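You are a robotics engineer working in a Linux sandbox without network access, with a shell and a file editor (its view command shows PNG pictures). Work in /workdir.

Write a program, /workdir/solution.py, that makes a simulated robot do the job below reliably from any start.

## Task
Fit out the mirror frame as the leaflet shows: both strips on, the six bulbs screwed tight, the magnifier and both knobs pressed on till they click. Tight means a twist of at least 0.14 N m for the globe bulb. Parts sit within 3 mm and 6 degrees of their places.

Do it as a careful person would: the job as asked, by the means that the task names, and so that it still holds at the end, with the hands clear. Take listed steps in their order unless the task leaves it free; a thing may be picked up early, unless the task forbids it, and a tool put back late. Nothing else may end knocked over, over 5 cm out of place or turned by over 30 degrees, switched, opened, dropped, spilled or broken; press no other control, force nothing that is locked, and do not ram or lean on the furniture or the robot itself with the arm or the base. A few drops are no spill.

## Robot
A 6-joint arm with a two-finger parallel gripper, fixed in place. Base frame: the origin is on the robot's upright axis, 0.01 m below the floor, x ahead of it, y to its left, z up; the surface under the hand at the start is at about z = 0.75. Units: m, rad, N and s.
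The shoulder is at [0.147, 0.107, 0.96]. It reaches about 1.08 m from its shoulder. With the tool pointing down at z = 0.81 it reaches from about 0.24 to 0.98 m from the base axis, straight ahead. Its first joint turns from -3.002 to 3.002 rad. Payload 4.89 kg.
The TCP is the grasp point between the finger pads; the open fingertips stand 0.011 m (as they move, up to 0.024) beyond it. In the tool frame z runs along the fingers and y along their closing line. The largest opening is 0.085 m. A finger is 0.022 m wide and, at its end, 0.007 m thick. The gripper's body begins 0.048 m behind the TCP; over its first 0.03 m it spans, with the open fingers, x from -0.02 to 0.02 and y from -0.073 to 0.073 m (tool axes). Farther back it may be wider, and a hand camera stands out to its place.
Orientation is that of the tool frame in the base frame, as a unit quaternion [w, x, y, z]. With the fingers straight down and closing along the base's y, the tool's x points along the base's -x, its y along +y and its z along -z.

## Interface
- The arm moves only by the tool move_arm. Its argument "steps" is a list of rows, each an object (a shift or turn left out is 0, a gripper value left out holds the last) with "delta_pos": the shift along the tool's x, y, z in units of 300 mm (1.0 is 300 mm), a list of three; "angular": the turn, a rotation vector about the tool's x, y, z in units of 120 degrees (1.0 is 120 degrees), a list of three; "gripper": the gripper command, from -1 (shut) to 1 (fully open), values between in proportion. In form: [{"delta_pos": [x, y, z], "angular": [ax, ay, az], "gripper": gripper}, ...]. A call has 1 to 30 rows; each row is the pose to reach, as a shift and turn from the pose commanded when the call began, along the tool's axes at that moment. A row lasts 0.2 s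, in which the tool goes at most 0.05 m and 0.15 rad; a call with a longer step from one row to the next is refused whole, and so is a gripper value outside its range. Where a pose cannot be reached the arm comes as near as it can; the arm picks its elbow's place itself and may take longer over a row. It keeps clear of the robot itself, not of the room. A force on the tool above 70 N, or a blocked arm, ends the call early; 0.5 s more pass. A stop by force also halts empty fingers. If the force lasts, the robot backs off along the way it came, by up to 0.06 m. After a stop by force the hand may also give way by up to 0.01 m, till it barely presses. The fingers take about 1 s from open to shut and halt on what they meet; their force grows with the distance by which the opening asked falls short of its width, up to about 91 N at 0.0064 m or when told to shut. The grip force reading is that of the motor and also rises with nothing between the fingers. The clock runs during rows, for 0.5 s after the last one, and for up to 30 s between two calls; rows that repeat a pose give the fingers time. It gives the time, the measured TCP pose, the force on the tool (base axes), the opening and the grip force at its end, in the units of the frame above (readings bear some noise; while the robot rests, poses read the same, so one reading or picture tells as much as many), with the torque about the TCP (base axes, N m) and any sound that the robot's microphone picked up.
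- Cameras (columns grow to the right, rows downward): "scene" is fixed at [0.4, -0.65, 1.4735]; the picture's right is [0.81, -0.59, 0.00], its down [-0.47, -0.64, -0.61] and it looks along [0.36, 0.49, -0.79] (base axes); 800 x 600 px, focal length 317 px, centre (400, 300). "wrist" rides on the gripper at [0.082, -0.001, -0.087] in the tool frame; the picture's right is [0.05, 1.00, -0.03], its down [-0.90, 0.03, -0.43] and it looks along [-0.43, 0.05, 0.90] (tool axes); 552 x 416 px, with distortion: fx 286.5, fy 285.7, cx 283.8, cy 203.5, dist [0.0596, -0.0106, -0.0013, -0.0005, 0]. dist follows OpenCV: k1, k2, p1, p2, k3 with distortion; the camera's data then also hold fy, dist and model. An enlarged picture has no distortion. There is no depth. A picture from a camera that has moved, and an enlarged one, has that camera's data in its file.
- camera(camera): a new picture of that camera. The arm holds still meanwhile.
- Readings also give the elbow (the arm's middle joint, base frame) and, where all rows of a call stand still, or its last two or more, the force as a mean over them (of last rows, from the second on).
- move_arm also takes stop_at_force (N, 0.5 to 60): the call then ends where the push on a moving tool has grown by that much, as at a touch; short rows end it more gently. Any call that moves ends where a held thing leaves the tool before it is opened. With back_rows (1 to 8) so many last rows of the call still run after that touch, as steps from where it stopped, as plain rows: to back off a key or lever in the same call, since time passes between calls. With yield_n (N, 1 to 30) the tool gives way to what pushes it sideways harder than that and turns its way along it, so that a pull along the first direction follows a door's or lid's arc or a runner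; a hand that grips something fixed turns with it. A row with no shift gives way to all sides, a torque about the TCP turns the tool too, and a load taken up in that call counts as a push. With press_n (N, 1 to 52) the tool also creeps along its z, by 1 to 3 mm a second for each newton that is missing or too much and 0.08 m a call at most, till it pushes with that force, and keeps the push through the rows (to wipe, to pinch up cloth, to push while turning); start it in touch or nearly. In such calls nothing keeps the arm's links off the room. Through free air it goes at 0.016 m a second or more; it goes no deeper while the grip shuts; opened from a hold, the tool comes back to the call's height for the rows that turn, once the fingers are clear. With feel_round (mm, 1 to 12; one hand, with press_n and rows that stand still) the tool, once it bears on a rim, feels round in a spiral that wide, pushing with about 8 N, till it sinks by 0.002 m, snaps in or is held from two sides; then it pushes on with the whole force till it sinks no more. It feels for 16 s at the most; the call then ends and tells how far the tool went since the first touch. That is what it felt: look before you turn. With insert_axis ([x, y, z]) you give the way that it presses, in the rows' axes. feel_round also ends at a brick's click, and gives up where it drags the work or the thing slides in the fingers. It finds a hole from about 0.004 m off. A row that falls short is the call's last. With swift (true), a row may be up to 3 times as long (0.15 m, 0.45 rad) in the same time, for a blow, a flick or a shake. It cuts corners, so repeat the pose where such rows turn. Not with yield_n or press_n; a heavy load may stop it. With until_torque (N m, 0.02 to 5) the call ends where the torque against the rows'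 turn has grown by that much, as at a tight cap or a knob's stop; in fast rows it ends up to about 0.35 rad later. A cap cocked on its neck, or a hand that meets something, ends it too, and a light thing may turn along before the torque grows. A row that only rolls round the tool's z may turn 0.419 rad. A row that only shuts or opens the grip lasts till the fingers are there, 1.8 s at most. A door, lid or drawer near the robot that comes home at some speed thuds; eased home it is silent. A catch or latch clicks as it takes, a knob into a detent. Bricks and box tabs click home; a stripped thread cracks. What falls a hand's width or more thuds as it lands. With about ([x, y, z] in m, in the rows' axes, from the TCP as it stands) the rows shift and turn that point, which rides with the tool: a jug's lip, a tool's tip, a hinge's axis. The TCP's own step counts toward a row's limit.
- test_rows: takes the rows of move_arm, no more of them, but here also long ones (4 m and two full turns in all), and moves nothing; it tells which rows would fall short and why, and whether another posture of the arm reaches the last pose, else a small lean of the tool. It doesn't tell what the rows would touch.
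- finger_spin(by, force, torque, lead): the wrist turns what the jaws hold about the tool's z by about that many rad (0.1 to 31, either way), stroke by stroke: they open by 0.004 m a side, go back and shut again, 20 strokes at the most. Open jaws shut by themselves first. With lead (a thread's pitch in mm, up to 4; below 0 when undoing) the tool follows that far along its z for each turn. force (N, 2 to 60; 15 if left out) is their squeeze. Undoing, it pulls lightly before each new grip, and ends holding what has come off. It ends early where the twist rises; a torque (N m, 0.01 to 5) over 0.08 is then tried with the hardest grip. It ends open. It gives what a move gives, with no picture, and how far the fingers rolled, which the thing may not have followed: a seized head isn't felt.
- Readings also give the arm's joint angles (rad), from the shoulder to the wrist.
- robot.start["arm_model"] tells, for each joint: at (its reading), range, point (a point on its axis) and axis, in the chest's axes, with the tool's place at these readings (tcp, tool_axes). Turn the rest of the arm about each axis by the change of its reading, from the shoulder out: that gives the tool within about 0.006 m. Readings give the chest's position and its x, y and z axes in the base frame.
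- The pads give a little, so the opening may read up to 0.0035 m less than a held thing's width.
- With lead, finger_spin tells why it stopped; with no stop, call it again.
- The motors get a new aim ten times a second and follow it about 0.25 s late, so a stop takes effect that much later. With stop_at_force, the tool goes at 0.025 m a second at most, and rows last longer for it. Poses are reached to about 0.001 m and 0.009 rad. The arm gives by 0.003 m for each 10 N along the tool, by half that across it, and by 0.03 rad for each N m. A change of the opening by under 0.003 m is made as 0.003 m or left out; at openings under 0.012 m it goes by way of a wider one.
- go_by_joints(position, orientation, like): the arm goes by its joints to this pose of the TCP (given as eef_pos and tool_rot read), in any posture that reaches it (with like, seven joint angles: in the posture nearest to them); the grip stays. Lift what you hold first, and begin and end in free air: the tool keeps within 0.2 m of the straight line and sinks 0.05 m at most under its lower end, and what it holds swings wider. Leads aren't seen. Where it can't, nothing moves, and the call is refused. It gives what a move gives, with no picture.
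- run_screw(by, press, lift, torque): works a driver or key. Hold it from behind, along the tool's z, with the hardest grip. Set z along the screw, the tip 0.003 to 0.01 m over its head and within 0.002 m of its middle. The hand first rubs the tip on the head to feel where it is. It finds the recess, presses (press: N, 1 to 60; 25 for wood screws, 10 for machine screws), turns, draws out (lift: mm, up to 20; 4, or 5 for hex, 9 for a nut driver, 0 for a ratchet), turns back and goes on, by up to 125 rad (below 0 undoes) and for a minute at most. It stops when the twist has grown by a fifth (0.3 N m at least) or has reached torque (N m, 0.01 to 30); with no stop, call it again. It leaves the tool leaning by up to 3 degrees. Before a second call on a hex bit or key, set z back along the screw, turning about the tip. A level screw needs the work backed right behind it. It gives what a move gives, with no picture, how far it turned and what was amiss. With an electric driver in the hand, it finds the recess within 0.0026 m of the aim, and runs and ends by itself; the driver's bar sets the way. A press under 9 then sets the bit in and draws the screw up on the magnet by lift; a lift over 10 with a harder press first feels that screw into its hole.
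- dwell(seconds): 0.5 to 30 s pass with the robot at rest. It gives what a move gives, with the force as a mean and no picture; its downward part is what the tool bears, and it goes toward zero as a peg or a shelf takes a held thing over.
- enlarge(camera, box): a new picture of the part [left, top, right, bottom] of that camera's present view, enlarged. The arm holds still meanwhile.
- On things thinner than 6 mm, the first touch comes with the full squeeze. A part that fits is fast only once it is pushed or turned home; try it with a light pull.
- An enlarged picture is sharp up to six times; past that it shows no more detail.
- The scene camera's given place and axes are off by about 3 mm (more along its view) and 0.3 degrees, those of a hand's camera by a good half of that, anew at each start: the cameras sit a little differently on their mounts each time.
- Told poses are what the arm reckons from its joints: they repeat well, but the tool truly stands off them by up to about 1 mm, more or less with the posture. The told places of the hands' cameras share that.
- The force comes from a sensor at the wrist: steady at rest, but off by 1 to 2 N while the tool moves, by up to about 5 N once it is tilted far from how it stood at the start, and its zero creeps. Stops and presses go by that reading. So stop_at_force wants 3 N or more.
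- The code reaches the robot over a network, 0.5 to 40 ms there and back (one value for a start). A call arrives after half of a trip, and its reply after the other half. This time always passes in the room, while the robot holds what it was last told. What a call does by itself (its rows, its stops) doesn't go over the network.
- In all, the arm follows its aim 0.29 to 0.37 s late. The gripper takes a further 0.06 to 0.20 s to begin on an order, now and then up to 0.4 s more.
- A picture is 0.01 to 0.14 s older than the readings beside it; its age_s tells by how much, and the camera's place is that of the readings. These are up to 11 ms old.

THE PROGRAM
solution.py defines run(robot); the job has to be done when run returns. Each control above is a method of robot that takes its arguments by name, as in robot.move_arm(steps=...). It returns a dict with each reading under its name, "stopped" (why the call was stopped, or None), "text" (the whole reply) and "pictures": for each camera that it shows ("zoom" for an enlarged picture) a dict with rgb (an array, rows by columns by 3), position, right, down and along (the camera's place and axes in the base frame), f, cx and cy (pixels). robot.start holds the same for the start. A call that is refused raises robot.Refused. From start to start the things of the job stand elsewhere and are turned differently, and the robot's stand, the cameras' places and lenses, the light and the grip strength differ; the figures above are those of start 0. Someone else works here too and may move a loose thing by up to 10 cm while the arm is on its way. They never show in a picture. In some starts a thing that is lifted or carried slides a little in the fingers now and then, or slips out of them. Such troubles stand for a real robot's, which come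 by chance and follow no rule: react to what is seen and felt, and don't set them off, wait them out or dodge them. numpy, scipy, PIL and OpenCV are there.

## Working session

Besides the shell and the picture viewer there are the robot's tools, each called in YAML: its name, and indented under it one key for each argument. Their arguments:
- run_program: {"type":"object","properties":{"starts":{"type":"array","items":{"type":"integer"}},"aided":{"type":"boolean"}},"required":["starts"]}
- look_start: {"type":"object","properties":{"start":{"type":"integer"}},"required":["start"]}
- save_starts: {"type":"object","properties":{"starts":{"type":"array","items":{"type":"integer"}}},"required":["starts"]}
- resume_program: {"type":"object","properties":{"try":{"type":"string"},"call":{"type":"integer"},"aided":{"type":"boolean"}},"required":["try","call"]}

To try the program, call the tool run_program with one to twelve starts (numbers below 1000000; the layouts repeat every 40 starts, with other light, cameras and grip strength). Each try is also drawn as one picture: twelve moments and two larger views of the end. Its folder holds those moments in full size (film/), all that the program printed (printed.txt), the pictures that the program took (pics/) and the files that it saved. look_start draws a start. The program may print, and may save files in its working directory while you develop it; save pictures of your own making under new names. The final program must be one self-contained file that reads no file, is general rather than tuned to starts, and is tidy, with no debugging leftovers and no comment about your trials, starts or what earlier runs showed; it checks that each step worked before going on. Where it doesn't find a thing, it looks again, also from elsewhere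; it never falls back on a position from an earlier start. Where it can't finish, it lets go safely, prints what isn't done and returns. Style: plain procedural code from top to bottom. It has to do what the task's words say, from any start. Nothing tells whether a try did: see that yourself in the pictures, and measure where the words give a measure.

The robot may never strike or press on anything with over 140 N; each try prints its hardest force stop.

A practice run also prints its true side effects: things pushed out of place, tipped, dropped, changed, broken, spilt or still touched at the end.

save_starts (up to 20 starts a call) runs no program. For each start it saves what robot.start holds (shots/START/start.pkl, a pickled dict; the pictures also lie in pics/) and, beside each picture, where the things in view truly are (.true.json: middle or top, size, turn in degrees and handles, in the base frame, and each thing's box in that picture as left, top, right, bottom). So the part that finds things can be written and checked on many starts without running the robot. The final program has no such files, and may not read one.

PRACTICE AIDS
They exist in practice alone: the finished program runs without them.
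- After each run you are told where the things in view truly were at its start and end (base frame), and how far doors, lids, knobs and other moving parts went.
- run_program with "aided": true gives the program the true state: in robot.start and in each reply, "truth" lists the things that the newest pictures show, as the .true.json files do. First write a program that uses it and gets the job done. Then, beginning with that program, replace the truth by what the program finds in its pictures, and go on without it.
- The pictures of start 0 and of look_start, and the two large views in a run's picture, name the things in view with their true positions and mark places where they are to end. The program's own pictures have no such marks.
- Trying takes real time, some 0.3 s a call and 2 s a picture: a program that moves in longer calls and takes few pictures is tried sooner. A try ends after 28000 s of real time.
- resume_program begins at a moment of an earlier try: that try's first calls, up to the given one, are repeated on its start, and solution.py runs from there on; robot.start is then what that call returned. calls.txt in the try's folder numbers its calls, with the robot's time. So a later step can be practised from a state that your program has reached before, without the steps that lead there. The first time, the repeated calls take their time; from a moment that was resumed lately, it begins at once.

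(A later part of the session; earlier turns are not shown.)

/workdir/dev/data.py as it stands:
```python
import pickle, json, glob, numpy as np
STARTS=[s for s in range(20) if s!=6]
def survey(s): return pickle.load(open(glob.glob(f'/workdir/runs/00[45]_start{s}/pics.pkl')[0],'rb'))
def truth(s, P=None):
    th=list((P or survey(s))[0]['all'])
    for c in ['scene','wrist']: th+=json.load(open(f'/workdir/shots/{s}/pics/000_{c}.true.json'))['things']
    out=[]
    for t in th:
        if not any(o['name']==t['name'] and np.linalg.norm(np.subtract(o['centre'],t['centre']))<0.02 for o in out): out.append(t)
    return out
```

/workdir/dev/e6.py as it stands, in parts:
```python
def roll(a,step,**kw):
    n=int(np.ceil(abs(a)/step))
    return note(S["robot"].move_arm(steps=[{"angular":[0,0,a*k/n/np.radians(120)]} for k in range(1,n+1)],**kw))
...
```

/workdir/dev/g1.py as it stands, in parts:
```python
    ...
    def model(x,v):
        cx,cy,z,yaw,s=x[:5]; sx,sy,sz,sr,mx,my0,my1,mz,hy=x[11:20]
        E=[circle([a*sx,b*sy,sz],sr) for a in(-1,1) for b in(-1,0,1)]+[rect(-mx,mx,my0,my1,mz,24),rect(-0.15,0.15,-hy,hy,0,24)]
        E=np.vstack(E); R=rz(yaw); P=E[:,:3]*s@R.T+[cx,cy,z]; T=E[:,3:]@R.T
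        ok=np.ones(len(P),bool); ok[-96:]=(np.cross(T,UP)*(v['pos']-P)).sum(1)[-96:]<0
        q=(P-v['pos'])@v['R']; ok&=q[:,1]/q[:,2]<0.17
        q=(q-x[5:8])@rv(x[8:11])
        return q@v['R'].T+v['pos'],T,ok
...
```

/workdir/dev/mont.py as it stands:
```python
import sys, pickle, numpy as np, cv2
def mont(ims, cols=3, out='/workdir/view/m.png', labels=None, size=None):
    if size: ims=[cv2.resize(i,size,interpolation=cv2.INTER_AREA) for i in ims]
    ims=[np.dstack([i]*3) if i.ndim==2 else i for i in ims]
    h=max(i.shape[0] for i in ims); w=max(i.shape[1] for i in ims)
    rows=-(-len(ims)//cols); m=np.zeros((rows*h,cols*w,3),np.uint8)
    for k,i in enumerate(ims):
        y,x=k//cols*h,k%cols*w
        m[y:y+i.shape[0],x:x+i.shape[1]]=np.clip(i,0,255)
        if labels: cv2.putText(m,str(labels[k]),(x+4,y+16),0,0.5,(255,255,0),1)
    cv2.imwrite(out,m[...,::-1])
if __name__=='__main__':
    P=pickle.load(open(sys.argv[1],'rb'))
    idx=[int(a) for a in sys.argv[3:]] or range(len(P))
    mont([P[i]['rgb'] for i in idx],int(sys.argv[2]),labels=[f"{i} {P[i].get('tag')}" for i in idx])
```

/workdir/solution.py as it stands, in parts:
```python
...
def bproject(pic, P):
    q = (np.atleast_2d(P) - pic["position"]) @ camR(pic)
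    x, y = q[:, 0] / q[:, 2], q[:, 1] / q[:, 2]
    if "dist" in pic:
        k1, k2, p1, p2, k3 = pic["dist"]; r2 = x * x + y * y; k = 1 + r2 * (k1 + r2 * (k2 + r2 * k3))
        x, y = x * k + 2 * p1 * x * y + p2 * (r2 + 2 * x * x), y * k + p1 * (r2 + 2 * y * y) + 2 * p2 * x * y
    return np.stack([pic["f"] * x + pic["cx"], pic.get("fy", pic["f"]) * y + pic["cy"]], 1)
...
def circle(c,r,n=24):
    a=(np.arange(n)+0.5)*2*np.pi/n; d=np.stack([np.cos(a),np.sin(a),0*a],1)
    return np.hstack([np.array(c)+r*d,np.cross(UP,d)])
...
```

View /workdir/view/m.png

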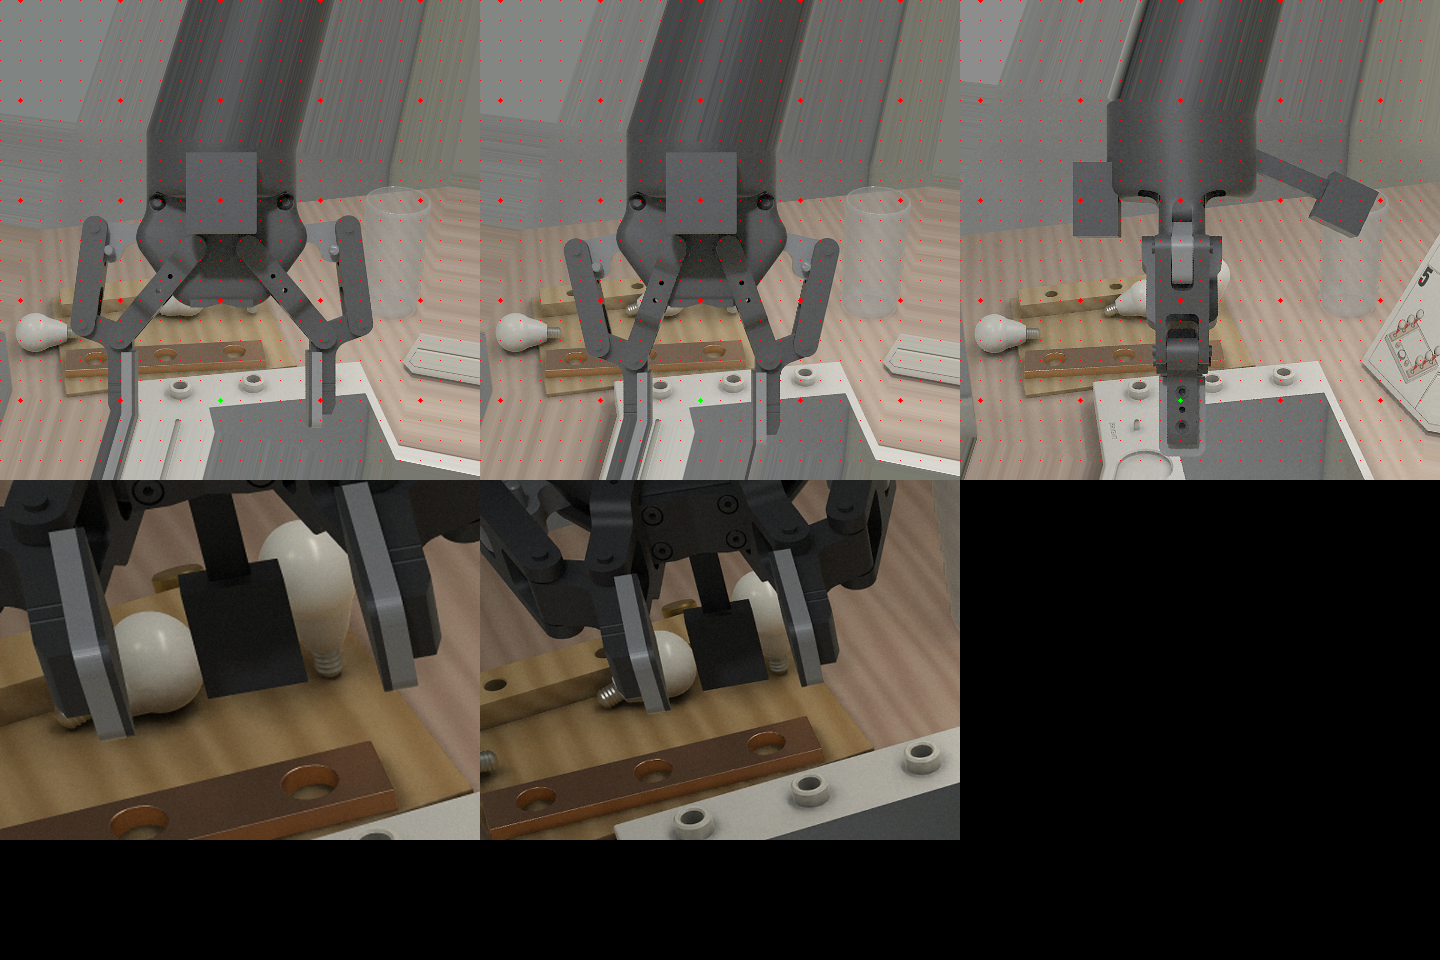

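```bash
cd /workdir && mkdir -p src
cat > src/a_shapes.py <<'EOF'
"""Fit out the mirror frame in the leaflet's order: strips, magnifier, knobs, bulbs.

Every thing is a dict with its kind, its place c, its axes R (z is up once it is fitted) and
its scale s. Things are found by matching their edges in several pictures of the hand camera.
Lengths are in metres, and the sizes of the kit are given for a scale of 1.
"""
import itertools

import cv2
import numpy as np
from scipy.spatial.transform import Rotation

UP = np.array([0.0, 0.0, 1.0])
DOWN = np.diag([-1.0, 1.0, -1.0])  # the tool's axes with the fingers straight down

# The frame's origin is the middle of its top face; so are those of a strip and of a board's plate.
FRAME_THICKNESS = 0.025
COLLAR_HEIGHT = 0.012
SOCKETS = np.array([[x, y, 0.0106] for x in (-0.12, 0.12) for y in (-0.078, 0.0, 0.078)])
STRIP_THICKNESS = 0.0105
STRIP_HOLES = np.array([[0.0, y, 0.0] for y in (-0.078, 0.0, 0.078)])
PLATE_THICKNESS = 0.006
BOARD_HOLES = np.array([[0.072, y, 0.019] for y in (-0.08, 0.0, 0.08)])
# The leaflet's origin is the middle of its foot; its top edge lies this far back and up.
LEAFLET_TOP = np.array([0.0, 0.123, 0.263])
# A bulb's origin is the middle of its globe; knobs and the magnifier have theirs at half height.
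GLOBE = 0.0225
BULB_LENGTH = 0.0525  # from the middle of the globe to the tip of the cap
HALF_HEIGHT = 0.0085
WIDTH = {"strip": 0.042, "magnifier": 0.052, "knob": 0.026, "bulb": 2 * GLOBE}
COUNT = {"strip": 2, "magnifier": 1, "knob": 2, "bulb": 6, "board": 2}

# Rims of the round parts: radius, height, and the (outward, upward) normals of the two faces.
RIMS = {
    "knob": [(0.0115, 0.0085, (0, 1), (0.7, 0.7)), (0.013, 0.007, (0.7, 0.7), (1, 0)),
             (0.013, -0.0085, (1, 0), (0, -1))],
    "magnifier": [(0.023, 0.0085, (0, 1), (0, 1)), (0.026, 0.0077, (0.7, 0.7), (1, 0)),
                  (0.026, -0.0077, (1, 0), (0, -1))],
    "bulb": [(0.0102, -0.036, (0.94, -0.35), (0, -1))],
}
# Points of their smooth flanks: radius, height, and the outward and upward parts of the normal.
FLANKS = {
    "knob": [(0.013, z, 1, 0) for z in (-0.005, 0.0, 0.004)],
    "magnifier": [(0.026, z, 1, 0) for z in (-0.004, 0.004)],
    "bulb": [(0.0102 + 0.372 * h, h - 0.036, 0.937, -0.349) for h in np.linspace(0.001, 0.021, 7)]
    + [(0.0068, z, 1, 0) for z in (-0.040, -0.043, -0.046)],
}


class Trouble(Exception):
    """A step did not work."""


# ---------------------------------------------------------------- geometry

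def unit(v):
    return v / (np.linalg.norm(v, axis=-1, keepdims=True) + 1e-12)


def turn(vector):
    return Rotation.from_rotvec(vector).as_matrix()


def turn_z(angle):
    return turn(np.multiply.outer(angle, UP))


def turn_of(matrix):
    return Rotation.from_matrix(matrix).as_rotvec()


def tilt_of(thing):
    return np.arccos(np.clip(thing["R"][2, 2], -1, 1))


def distance(a, b):
    return np.linalg.norm(np.subtract(a, b), axis=-1)


def spot(thing, point):
    """A point of a thing in the base frame."""
    return thing["c"] + thing["s"] * np.asarray(point) @ thing["R"].T


def circle_edge(centre, radius, count=16):
    """Rows of a point, its tangent and the side from which it is seen."""
    angle = (np.arange(count) + 0.5) * 2 * np.pi / count
    out = np.stack([np.cos(angle), np.sin(angle), 0 * angle], 1)
    return np.hstack([centre + radius * out, np.cross(UP, out), 0 * out + UP])


def polygon_edge(corners, counts, far_side_only=False):
    """The same for a polygon that runs anticlockwise."""
    rows = []
    for a, b, count in zip(np.array(corners), np.roll(corners, -1, 0), itertools.cycle(counts)):
        points = a + np.outer((np.arange(count) + 0.5) / count, b - a)
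        tangent = 0 * points + unit(b - a)
        rows.append(np.hstack([points, tangent, np.cross(UP, tangent) if far_side_only else 0 * points + UP]))
    return np.vstack(rows)


def rectangle(x0, x1, y0, y1, z):
    return [[x0, y0, z], [x1, y0, z], [x1, y1, z], [x0, y1, z]]


FLAT_EDGES = {
    "frame": np.vstack([circle_edge(c, 0.0071) for c in SOCKETS]
                       + [polygon_edge(rectangle(-0.0898, 0.0898, -0.0518, 0.1147, 0.0008), [20]),
                          polygon_edge(rectangle(-0.15, 0.15, -0.125, 0.125, 0.0), [20], True)]),
    "strip": np.vstack([circle_edge(c, 0.0126) for c in STRIP_HOLES]
                       + [polygon_edge(rectangle(-0.021, 0.021, -0.112, 0.112, 0.0), [5, 18])]),
    "board": np.vstack([circle_edge(c, 0.0073, 10) for c in BOARD_HOLES]
                       + [polygon_edge(rectangle(0.055, 0.089, -0.12, 0.12, 0.019), [3, 14]),
                          polygon_edge(rectangle(-0.105, 0.105, -0.13, 0.13, 0.0), [12])]),
    "leaflet": polygon_edge(np.add(rectangle(-0.21, 0.21, 0, 0, 0), np.outer([0, 0, 1, 1], LEAFLET_TOP)), [16, 10]),
}


def behind_ball(points, eye, height, radius):
    """Which points a ball on the z axis hides from the eye."""
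    offset = points - height * UP
    along = (offset * unit(points - eye)).sum(-1)
    return (along > 0.002) & ((offset ** 2).sum(-1) - along ** 2 < radius ** 2)


def outline(kind, eye):
    """Edge points, tangents and visibility in a thing's own axes, for each place of the eye."""
    eye = eye[:, None]
    if kind in FLAT_EDGES:
        points, tangents, side = np.split(FLAT_EDGES[kind][None], 3, axis=2)
        return points, tangents, ((eye - points) * side).sum(-1) > 0
    pieces = []
    for radius, height, *normals in RIMS[kind]:
        points, tangents, _ = np.split(circle_edge(height * UP, radius, 12 if kind == "bulb" else 20), 3, axis=1)
        faces = [out * np.cross(tangents, UP) + up * UP for out, up in normals]
        seen = np.maximum(*[((eye - points) * face).sum(-1) for face in faces]) > 0
        pieces.append((points + 0 * eye, tangents + 0 * eye, seen))
    radius, height, out, up = np.array(FLANKS[kind]).T[..., None]
    level = eye * [1, 1, 0]
    cosine = (radius - up * (eye[..., 2:] - height) / out) / (np.linalg.norm(level, axis=-1, keepdims=True) + 1e-9)
    for sign in (-1, 1):
        radial = cosine * unit(level) + sign * np.sqrt(np.maximum(1 - cosine ** 2, 0)) * np.cross(UP, unit(level))
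        points = radius * unit(radial) + height * UP
        pieces.append((points, out * UP - up * unit(radial), (abs(cosine) < 0.8)[..., 0]))
    if kind == "bulb":
        ray, ratio = unit(eye), GLOBE / np.linalg.norm(eye, axis=-1, keepdims=True)
        across = unit(np.cross(ray, [0.6, 0.0, -0.8]))
        angle = np.arange(32)[:, None] * np.pi / 16
        radial = np.cos(angle) * across + np.sin(angle) * np.cross(ray, across)
        points = GLOBE * (ratio * ray + np.sqrt(1 - ratio ** 2) * radial)
        pieces.append((points, np.cross(ray, radial), points[..., 2] > -0.011))
    points, tangents, seen = (np.concatenate(piece, axis=1) for piece in zip(*pieces))
    if kind == "bulb":
        seen &= ~behind_ball(points, eye, 0.0, GLOBE) & ~behind_ball(points, eye, -0.026, 0.0125)
    return points, tangents, seen


EOF
cat > src/b_vision.py <<'EOF'
# ---------------------------------------------------------------- pictures

def tones(rgb):
    """Brightness, warmth (red over blue) and redness (red over green), all as logarithms."""
    log = np.log(cv2.GaussianBlur(rgb.astype(np.float32), (0, 0), 0.8) + 12)
    colour = np.dstack([2 * (log[..., 0] - log[..., 2]), 3 * (log[..., 0] - log[..., 1])])
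    return np.dstack([log.mean(2), cv2.GaussianBlur(colour, (0, 0), 0.9)])


def edge_field(image):
    """Cosine and sine of twice the direction across each edge, fading where there is no edge."""
    dx, dy = (cv2.Sobel(image, cv2.CV_32F, *order, scale=1 / 8) for order in ((1, 0), (0, 1)))
    strength = (dx * dx + dy * dy).sum(2) + 0.035 ** 2
    return np.dstack([(dx * dx - dy * dy).sum(2) / strength, 2 * (dx * dy).sum(2) / strength])


def make_view(picture, span):
    """Prepare an undistorted picture of things about span away."""
    view = {"image": tones(picture["rgb"]), "eye": np.array(picture["position"], float), "f": picture["f"],
            "axes": np.array([picture["right"], picture["down"], picture["along"]], float).T,
            "centre": np.array([picture["cx"], picture["cy"]]) - 0.5, "pixel": span / picture["f"]}
    view["clear"] = np.pad(np.ones(np.subtract(view["image"].shape[:2], 6), np.float32), 3)
    view["shrink"] = min(1.0, view["pixel"] / 0.0008)
    small = cv2.resize(view["image"], None, fx=view["shrink"], fy=view["shrink"], interpolation=cv2.INTER_AREA)
    view["small"] = small
    view["edges"] = cv2.GaussianBlur(edge_field(small), (0, 0), 1.0)
    return view


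def project(view, points):
    """Pixels and depths of points of the base frame."""
    q = (points - view["eye"]) @ view["axes"]
    depth = np.maximum(q[..., 2:], 1e-3)
    return view["f"] * q[..., :2] / depth + view["centre"], depth[..., 0]


def sample(view, layer, pixels):
    """Values of one of a view's layers at a list or grid of pixels."""
    if layer in ("small", "edges"):
        pixels = (pixels + 0.5) * view["shrink"] - 0.5
    grid = np.clip(pixels, -9, 9999).reshape(-1, pixels.shape[-2], 2).astype(np.float32)
    border = cv2.BORDER_CONSTANT if layer == "clear" else cv2.BORDER_REPLICATE
    values = cv2.remap(view[layer], grid, None, cv2.INTER_LINEAR, borderMode=border)
    return values.reshape(pixels.shape[:-1] + view[layer].shape[2:])


def views_of(views, point, most=6):
    """The sharpest views that show a point."""
    showing = [v for v in views if sample(v, "clear", project(v, point[None])[0])[0] > 0.5]
    return sorted(showing, key=lambda v: distance(v["eye"], point) ** 2 / v["f"])[:most]


def level_grid(centre, half, height, step):
    """A grid of points on a level plane; rows go along y and columns along x."""
    x, y = (np.arange(c - h, c + h, step) for c, h in zip(centre, half))
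    return np.dstack([*np.meshgrid(x, y), np.full((len(y), len(x)), height)])


# ---------------------------------------------------------------- matching edges

def match(kind, places, axes, scales, views):
    """How well the edges of each of many poses agree with the views, from 0 to 1."""
    scales = np.broadcast_to(scales, len(places))[:, None]
    total, count = np.zeros(len(places)), np.full(len(places), 20.0)
    for view in views:
        points, tangents, seen = outline(kind, np.einsum("kji,kj->ki", axes, view["eye"] - places) / scales)
        to_camera = axes.transpose(0, 2, 1) @ view["axes"]
        q = scales[..., None] * (points @ to_camera) + ((places - view["eye"]) @ view["axes"])[:, None]
        t = tangents @ to_camera
        pixels = view["f"] * q[..., :2] / np.maximum(q[..., 2:], 1e-3) + view["centre"]
        dx, dy = (t[..., i] * q[..., 2] - q[..., i] * t[..., 2] for i in (0, 1))
        field, weight = sample(view, "edges", pixels), sample(view, "clear", pixels) * seen
        agree = (field[..., 0] * (dy * dy - dx * dx) - 2 * field[..., 1] * dx * dy) / (dx * dx + dy * dy + 1e-12)
        total += (agree * weight).sum(1)
        count += weight.sum(1)
    return total / count


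def best_pose(kind, places, axes, scale, views, shift, swing):
    """Take the best of many poses and improve them by ever smaller random steps."""
    random = np.random.default_rng(0)
    scores = match(kind, places, axes, scale, views)
    for size in (1.0, 0.7, 0.45, 0.25):
        best = np.argsort(-scores)[np.arange(160) % int(16 * size)]
        step = size * random.normal(size=(2, len(best), 3)) * (np.arange(len(best)) >= 4)[:, None]
        places, axes = places[best] + step[0] * shift, turn(step[1] * swing) @ axes[best]
        scores = match(kind, places, axes, scale, views)
    best = scores.argmax()
    return {"kind": kind, "c": places[best], "R": axes[best], "s": scale, "score": scores[best]}


def edges_of(thing, view):
    """A thing's edge points, tangents and visibility in the base frame."""
    eye = (view["eye"] - thing["c"]) @ thing["R"] / thing["s"]
    points, tangents, seen = outline(thing["kind"], eye[None])
    return spot(thing, points[0]), tangents[0] @ thing["R"].T, seen[0]


def nearest_edges(view, points, tangents, seen, reach):
    """For each edge point: the picture's edge near it, the normal, a weight, and a pixel's size."""
    pixels, depth = project(view, points)
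    normals = unit(project(view, points + 1e-4 * tangents)[0] - pixels)[:, ::-1] * [1, -1]
    size = depth / view["f"]
    seen = seen & (sample(view, "clear", pixels) > 0.99)
    reach = np.clip(reach / size, 1.5, 50)[:, None]
    most = int(reach[seen].max(initial=1)) + 3
    steps = np.arange(-most, most + 1)
    profile = sample(view, "image", pixels[:, None] + steps[:, None] * normals[:, None])
    slope, steps = np.linalg.norm(profile[:, 2:] - profile[:, :-2], axis=2), steps[2:-2]
    before, here, after = slope[:, :-2], slope[:, 1:-1], slope[:, 2:]
    peak = (here >= before) & (here > after) & (abs(steps) <= reach + 0.5)
    pick = np.arange(len(points)), (peak * here / (here + 0.15) * np.exp(-0.7 * (steps / reach) ** 2)).argmax(1)
    before, here, after, peak = before[pick], here[pick], after[pick], peak[pick]
    offset = steps[pick[1]] + peak * 0.5 * (before - after) / np.minimum(before - 2 * here + after, -1e-6)
    weight = seen * peak * here ** 2 / (here ** 2 + 0.06 ** 2)
    return pixels + offset[:, None] * normals, normals * size[:, None], weight, size, seen


def fit(model, slack, views, reaches):
    """Adjust the numbers of model(numbers, view), from zero on, till its edges lie on the views'.

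    Gives the numbers and the share of the edge points that the views bear out.
    """
    slack = np.asarray(slack, float)
    numbers, share = np.zeros(len(slack)), 0.0
    for reach in reaches if views else ():
        found = [nearest_edges(view, *model(numbers, view), reach) for view in views]
        targets, normals, weight, size, seen = (np.concatenate(column) for column in zip(*found))
        trials = numbers + np.vstack([0 * numbers, 1e-6 * np.eye(len(slack))])
        pixels = np.array([np.concatenate([project(v, model(x, v)[0])[0] for v in views]) for x in trials])
        misses = ((pixels - targets) * normals).sum(2)
        miss, slopes = misses[0], (misses[1:] - misses[0]).T / 1e-6
        noise, step = np.hypot(0.0002, 0.5 * size), 0 * numbers
        for _ in range(6):
            trust = weight / (2 * noise * (1 + ((miss + slopes @ step) / np.maximum(noise, reach / 3)) ** 2)) ** 2
            step = -np.linalg.solve(slopes.T @ (slopes * trust[:, None]) + np.diag(slack ** -2),
                                    slopes.T @ (trust * miss) + numbers / slack ** 2)
        numbers = numbers + step
        share = (weight * np.exp(-0.5 * ((miss + slopes @ step) / (2 * noise)) ** 2)).sum() / (seen.sum() + 5)
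    return numbers, share


def shifted(thing, numbers):
    return dict(thing, c=thing["c"] + numbers[:3], R=turn(numbers[3:6]) @ thing["R"])


def refine(thing, views, slack=(0.005, 0.005, 0.005, 0.2, 0.2, 0.2), reaches=(0.002, 0.0012, 0.0007, 0.0007)):
    """A thing with its pose fitted to the views."""
    numbers, share = fit(lambda x, view: edges_of(shifted(thing, x), view), slack, views, reaches)
    return dict(shifted(thing, numbers), share=share)


# ---------------------------------------------------------------- finding things

def ring_seeds(views, centre, half, heights, radius, spread, most):
    """Points at which several views agree on a ring of about that radius."""
    step, reach = 0.00125, int((radius + 2 * spread) / 0.00125) + 1
    grid = level_grid(centre, half, np.mean(heights), step)
    x, y = np.meshgrid(*[np.arange(-reach, reach + 1) * step] * 2)
    ring = np.exp(-0.5 * ((np.hypot(x, y) - radius) / spread) ** 2)
    kernels = [(ring / ring.sum() * wave(2 * np.arctan2(y, x))).astype(np.float32) for wave in (np.cos, np.sin)]
    votes = np.zeros((len(heights),) + grid.shape[:2] + (2,), np.float32)
    for view in views:
        pixels = project(view, grid)[0]
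        weight = sample(view, "clear", pixels) * unit(view["eye"] - grid)[..., 2].astype(np.float32) ** 6
        field = edge_field(sample(view, "small", pixels))
        vote = sum(cv2.filter2D(field[..., i], -1, kernels[i]) for i in (0, 1))
        layers, foot = np.dstack([vote * weight, weight]), (view["eye"] - grid[0, 0])[:2] / step
        for total, height in zip(votes, heights):
            k = (view["eye"][2] - height) / (view["eye"][2] - grid[0, 0, 2])
            total += cv2.warpAffine(layers, np.column_stack([k * np.eye(2), (1 - k) * foot]), grid.shape[1::-1])
    votes = votes[..., 0] / (votes[..., 1] + 0.5)
    best, level, seeds = votes.max(0), votes.argmax(0), []
    for _ in range(most):
        row, column = np.unravel_index(best.argmax(), best.shape)
        seeds.append([*grid[row, column, :2], heights[level[row, column]]])
        cv2.circle(best, (int(column), int(row)), int(radius / step), -1.0, -1)
    return np.array(seeds)


def find_frame(views, centre, half):
    """The frame, from pairs of rings that could be two of its sockets."""
    seeds = ring_seeds(views, centre, half, np.arange(0.745, 0.82, 0.004), 0.0071, 0.001, 24)
    poses = []
    for (a, b), (m, n) in itertools.product(itertools.combinations(seeds, 2), itertools.permutations(SOCKETS, 2)):
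        scale = distance(a, b) / distance(m, n)
        if 0.88 < scale < 1.12 and distance(m, n) > 0.1 and abs(a[2] - b[2]) < 0.009:
            axes = turn_z(np.arctan2(*(b - a)[1::-1]) - np.arctan2(*(n - m)[1::-1]))
            poses.append(((a + b - scale * axes @ (m + n)) / 2, axes, scale))
    if not poses:
        return None
    place, axes, scale = poses[match("frame", *map(np.array, zip(*poses)), views).argmax()]
    frame = {"kind": "frame", "c": place, "R": axes, "s": scale}
    numbers, share = fit(lambda x, view: edges_of(dict(shifted(frame, x), s=scale + x[6]), view),
                         [0.01, 0.01, 0.01, 1e-5, 1e-5, 0.05, 0.03], views, (0.004, 0.003, 0.002, 0.002))
    return dict(shifted(frame, numbers), s=scale + numbers[6], share=share) if share > 0.6 else None


def find_leaflet(views, world):
    """The leaflet, which stands behind the frame and faces the robot."""
    x, y, yaw = np.random.default_rng(0).uniform([0.12, -0.3, -0.6], [0.36, 0.3, 0.6], (12000, 3)).T
    foot = np.append(world["frame"]["c"][:2], world["table"])
    views = views_of(views, foot + [0.24, 0.0, 0.05], 10)
    leaflet = best_pose("leaflet", foot + np.stack([x, y, 0 * x], 1), turn_z(yaw - np.pi / 2), 1.0, views,
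                        [0.003, 0.008, 0.0], [0.0, 0.0, 0.015])
    return leaflet


def first_poses(kind, seed, world):
    """Poses in which a thing of that kind would show a ring at the seed."""
    scale, random = world["frame"]["s"], np.random.default_rng(0)
    if kind in ("strip", "board"):
        axes = turn_z(np.arange(0, np.pi if kind == "strip" else 2 * np.pi, 0.03))
        holes = STRIP_HOLES if kind == "strip" else BOARD_HOLES
        return np.concatenate([seed - scale * axes @ hole for hole in holes]), np.concatenate([axes] * 3)
    tilts = {"bulb": [0, 1.24, 1.24, 1.24, 1.5, 1.8], "knob": [0, 0, 0.35, 1.57], "magnifier": [0, 0, 0.2, 0.45]}[kind]
    axes = turn_z(random.uniform(0, 2 * np.pi, 500)) @ turn(np.outer(random.choice(tilts, 500), [1, 0, 0]))
    drop = 0.0 if kind == "bulb" else 0.005
    return seed - drop * UP + random.normal(size=(500, 3)) * [0.0015, 0.0015, 0.004], axes


# For each kind: the radius of its ring, how sharp that is, and its heights over the table.
RINGS = {"strip": (0.0126, 0.001, np.arange(0.008, 0.046, 0.004)),
         "magnifier": (0.0255, 0.0018, np.arange(0.014, 0.052, 0.004)),
         "knob": (0.0125, 0.0018, np.arange(0.010, 0.052, 0.004)),
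         "bulb": (0.0235, 0.002, np.arange(0.020, 0.092, 0.006)),
         "board": (0.0073, 0.001, np.array([0.025]))}


def candidates(kind, views, world, centre, half, most):
    """Fitted poses of one kind in a region, the likeliest first."""
    scale, (radius, spread, heights) = world["frame"]["s"], RINGS[kind]
    seeds = list(ring_seeds(views, centre, half, world["table"] + scale * heights, scale * radius, spread, most))
    shift, swing, slack = [0.0015, 0.0015, 0.003], [0.15] * 3, [0.005] * 3 + [0.2] * 3
    if kind == "strip":
        swing = [0.08, 0.08, 0.015]
    if kind == "board":
        seeds += [np.append(t["c"][:2], seeds[0][2]) for t in world["loose"] if t["kind"] == "bulb" and tilt_of(t) < 0.3]
        shift, swing, slack = [0.001, 0.001, 0.0], [0.0, 0.0, 0.01], [0.003, 0.003, 0.001, 1e-5, 1e-5, 0.03]
    found = []
    for seed in seeds:
        near = views_of(views, seed)
        if len(near) > 1:
            thing = best_pose(kind, *first_poses(kind, seed, world), scale, near, shift, swing)
            if thing["score"] > 0.15:
                found.append(refine(thing, near, slack))
    return sorted(found, key=lambda thing: -thing["share"])


EOF
cat > dev/build.sh <<'EOF'
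cd /workdir; cat src/*.py > solution.py
EOF
cat > dev/t1.py <<'EOF'
import sys,time,pickle; sys.path[:0]=['/workdir/dev','/workdir']
import data
exec(open('/workdir/src/a_shapes.py').read()+open('/workdir/src/b_vision.py').read())
cv2.setNumThreads(1)
np.set_printoptions(precision=3, suppress=True, linewidth=170)
NAME={'strip':'socket strip','magnifier':'magnifier','knob':'dimmer knob','bulb':'globe bulb','board':'bulb board','frame':'mirror frame','leaflet':'mirror leaflet'}
def load(s):
    P=data.survey(s); V=[]
    for p in P:
        if 'dist' in p:
            f=p['f']; K=np.array([[f,0,p['cx']-.5],[0,p['fy'],p['cy']-.5],[0,0,1]]); K2=K.copy(); K2[0,0]=K2[1,1]=f*1.07
            p=dict(p,rgb=cv2.undistort(p['rgb'],K,np.array(p['dist']),None,K2),f=f*1.07)
        v=make_view(p,0.45); v['rgb']=p['rgb']
        h,w=v['clear'].shape; X,Y=np.meshgrid(np.arange(w),np.arange(h))
        ray=np.dstack([(X-v['centre'][0])/v['f'],(Y-v['centre'][1])/v['f'],1+0*X])@v['axes'].T@p['R']
        v['clear'][(ray[...,0]/ray[...,2]<-0.62)&(abs(ray[...,1]/ray[...,2])>0.33)|(ray[...,0]/ray[...,2]<-1.4)]=0
        V.append(v)
    return V,data.truth(s,P)
def centre(t):
    return spot(t,{'strip':[0,0,-.00525],'bulb':[0,0,-.015],'board':[0,0,.0065],'frame':[0,0,-.0065],'leaflet':[0,.0965,.1325]}.get(t['kind'],[0,0,0]))
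def err(t,T):
    c=[q for q in T if q['name']==NAME[t['kind']]]
    if not c: return np.ones(3)*9,None
    q=min(c,key=lambda q:distance(q['centre'],centre(t))); return centre(t)-q['centre'],q
def one(s):
    V,T=load(s); t0=time.time(); out=[]
    f=find_frame(V,[0.63,0.17],[0.33,0.4]); e0=err(f,T)[0]
    out.append(f"== {s} frame {f['share']:.2f} {e0*1000} s {f['s']:.3f}/{err(f,T)[1]['size'][0]/.3:.3f} {time.time()-t0:.0f}s")
    world={'frame':f,'table':f['c'][2]-.025*f['s'],'loose':[]}
    l=find_leaflet(V,world); out[-1]+=f" leaflet {l['score']:.2f} {(err(l,T)[0]-e0)*1000}"
    res={'world':world,'leaflet':l,'e0':e0}
    for kind,most in(('strip',16),('bulb',16),('magnifier',10),('knob',30),('board',16)):
        t0=time.time(); C=candidates(kind,V,world,f['c'][:2]+[-.03,0],[.3,.58],most)
        for t in C: e,q=err(t,T); t['e']=np.linalg.norm(e-e0); t['dt']=np.degrees(tilt_of(t))-(q['tilt'] if q else 0)
        if kind=='bulb': world['loose']+=C[:6]
        res[kind]=C; K=[]
        for t in C:
            if all(distance(t['c'],k['c'])>.02 for k in K): K.append(t)
        out.append(f"  {kind[:5]} {time.time()-t0:.0f}s "+' '.join((f"{t['share']:.2f}({t['e']*1000:.0f},{t['dt']:.0f})" if t['e']<.012 else f"X{t['share']:.2f}") for t in K[:COUNT[kind]+2]))
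    pickle.dump(res,open(f'/workdir/dev/cand{s}.pkl','wb'))
    return '\n'.join(out)
if __name__=='__main__':
    from multiprocessing import Pool
    with Pool(2) as p:
        for o in p.imap(one,[int(a) for a in sys.argv[1:]] or data.STARTS): print(o,flush=True)
EOF
export OMP_NUM_THREADS=1 OPENBLAS_NUM_THREADS=1; time python3 dev/t1.py 0 13 7 15
```

```text
== 0 frame 0.88 [-1.078  0.458 -4.167] s 1.026/1.027 3s leaflet 0.00 [9001.078 8999.542 9004.167]
  strip 4s 0.89(1,0) 0.89(1,0) X0.48 X0.42
  bulb 6s 0.79(1,-0) 0.79(0,-1) 0.78(1,-2) X0.72 X0.66 X0.60 X0.58 X0.48
  magni 5s 0.69(1,4) X0.49 X0.44
  knob 7s 0.75(1,0) 0.72(2,1) X0.58 X0.58
  board 4s 0.62(1,0) 0.58(0,0) X0.40 X0.35
== 13 frame 0.92 [-0.68   0.968 -0.132] s 1.047/1.050 3s leaflet 0.73 [ 0.651 -0.523 -0.862]
  strip 4s 0.91(2,0) 0.90(2,0) X0.40 X0.39
  bulb 6s 0.88(2,0) 0.84(1,0) 0.84(2,0) 0.83(2,0) 0.82(1,-2) 0.78(3,10) X0.62 X0.51
  magni 5s 0.64(1,1) X0.47 X0.47
  knob 7s 0.73(1,3) X0.69 X0.66 X0.64
  board 4s 0.59(2,0) 0.55(2,0) X0.46 X0.40
== 7 frame 0.73 [-3.336  0.326 -0.503] s 0.983/0.983 3s leaflet 0.72 [-0.405 -0.893  0.309]
  strip 4s 0.86(2,0) 0.77(3,1) X0.36 X0.35
  bulb 6s 0.72(1,1) 0.70(2,-2) 0.67(1,0) 0.66(2,-2) X0.58 X0.53 X0.52 X0.50
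  magni 5s 0.49(1,1) X0.40 X0.35
  knob 7s 0.64(2,-6) X0.57 X0.57 X0.55
  board 4s 0.52(1,0) 0.48(1,0) X0.37 X0.33
== 15 frame 0.87 [-0.737  0.13  -1.47 ] s 0.974/0.973 3s leaflet 0.50 [9000.737 8999.87  9001.47 ]
  strip 4s 0.82(1,0) 0.79(2,-1) X0.35 X0.34
  bulb 6s 0.80(3,9) 0.80(1,-2) 0.77(2,-1) 0.73(6,25) 0.69(1,-1) X0.54 X0.52 X0.50
  magni 5s 0.56(1,4) X0.48 X0.41
  knob 7s 0.72(0,-1) 0.70(1,3) X0.64 X0.59
  board 4s 0.51(1,0) 0.50(1,0) X0.47 X0.38
real	1m1.696s
user	2m0.166s
sys	0m1.743s
```

```bash
cd /workdir && cat > dev/t2.py <<'EOF'
from t1 import *
from mont import mont
ims=[]
for s in (0,13,7):
    V,T=load(s)
    ks=[t for t in T if t['name']=='dimmer knob']
    for t in ks:
        c=np.array(t['centre']); row=[]
        for v in views_of(V,c,4)[::2]:
            u=project(v,c[None])[0][0]; g=np.dstack(np.meshgrid(np.arange(-65,65),np.arange(-65,65)))+u
            im=sample(v,'image',g); m=np.median(im.reshape(-1,3),0)
            row+=[sample(v,'rgb',g)]+[np.dstack([128+(im[...,1]-m[1])*100]*3),np.dstack([128+(im[...,1]-m[1]-1.5*(im[...,2]-m[2]))*100]*3)]
        ims+=row+[row[0]*0]*(6-len(row))
    if s==0:
        r=pickle.load(open('dev/cand0.pkl','rb')); print(r['leaflet'])
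mont(ims,12)
EOF
PYTHONPATH=dev python3 dev/t2.py
```

```text
Traceback (most recent call last):
  File "/workdir/dev/t2.py", line 1, in <module>
    from t1 import *
  File "/workdir/dev/t1.py", line 3, in <module>
    exec(open('/workdir/src/a_shapes.py').read()+open('/workdir/src/b_vision.py').read())
    ~~~~^^^^^^^^^^^^^^^^^^^^^^^^^^^^^^^^^^^^^^^^^^^^^^^^^^^^^^^^^^^^^^^^^^^^^^^^^^^^^^^^^
  File "<string>", line 9, in <module>
ModuleNotFoundError: No module named 'cv2'
```

View /workdir/view/m.png

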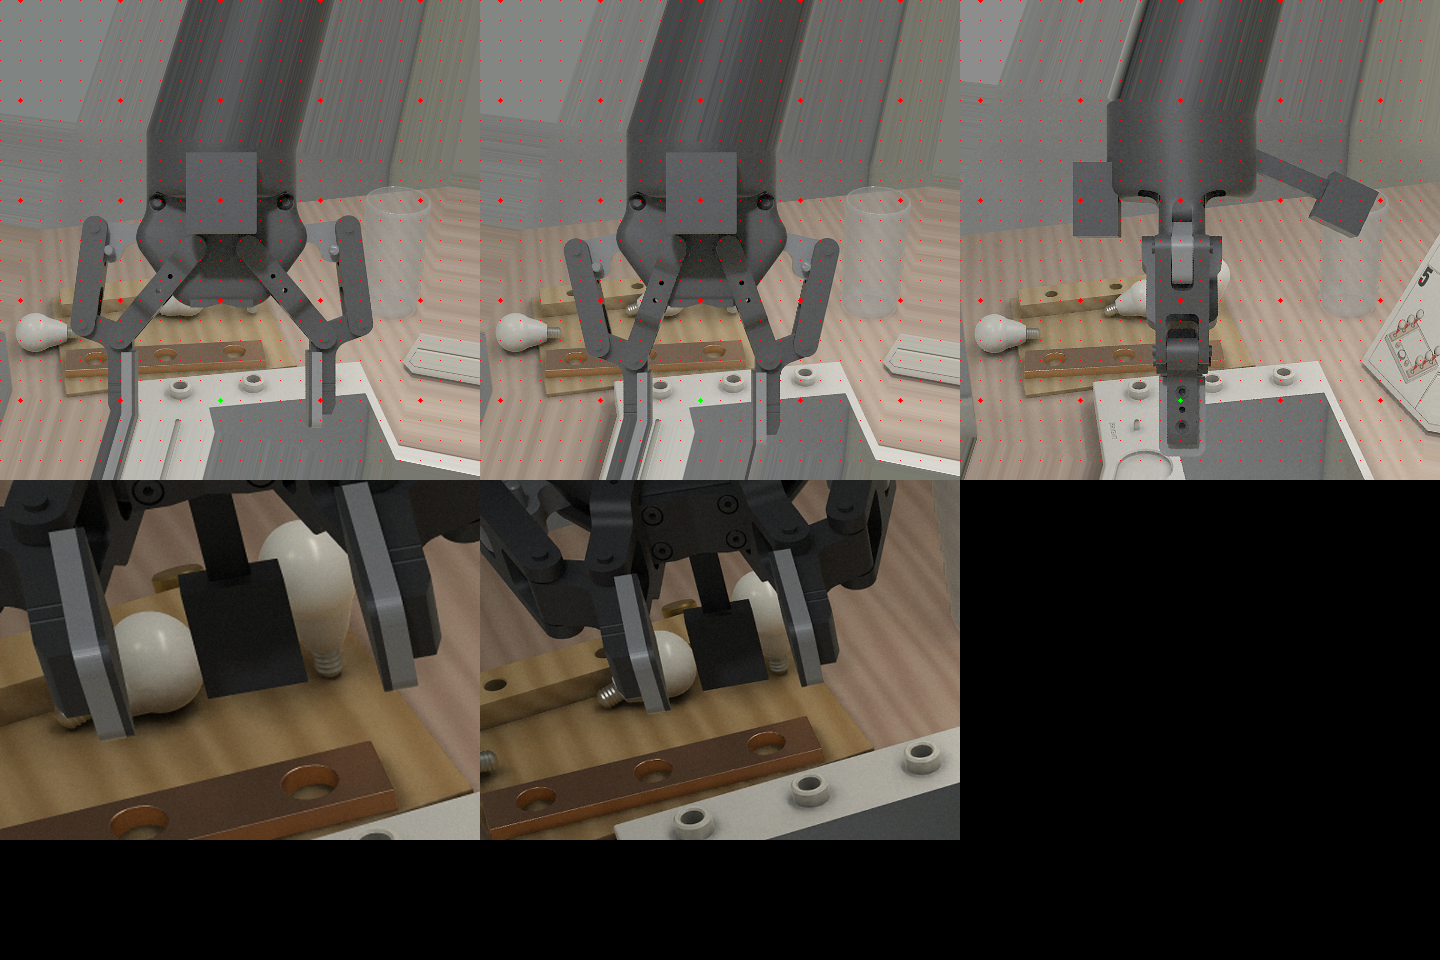

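```bash
cd /workdir && python3 dev/t2.py
```

```text
{'kind': 'leaflet', 'c': array([0.993, 0.01 , 0.746]), 'R': array([[-0.523,  0.852,  0.   ],
       [-0.852, -0.523,  0.   ],
       [ 0.   ,  0.   ,  1.   ]]), 's': 1.0, 'score': np.float64(0.0)}
```

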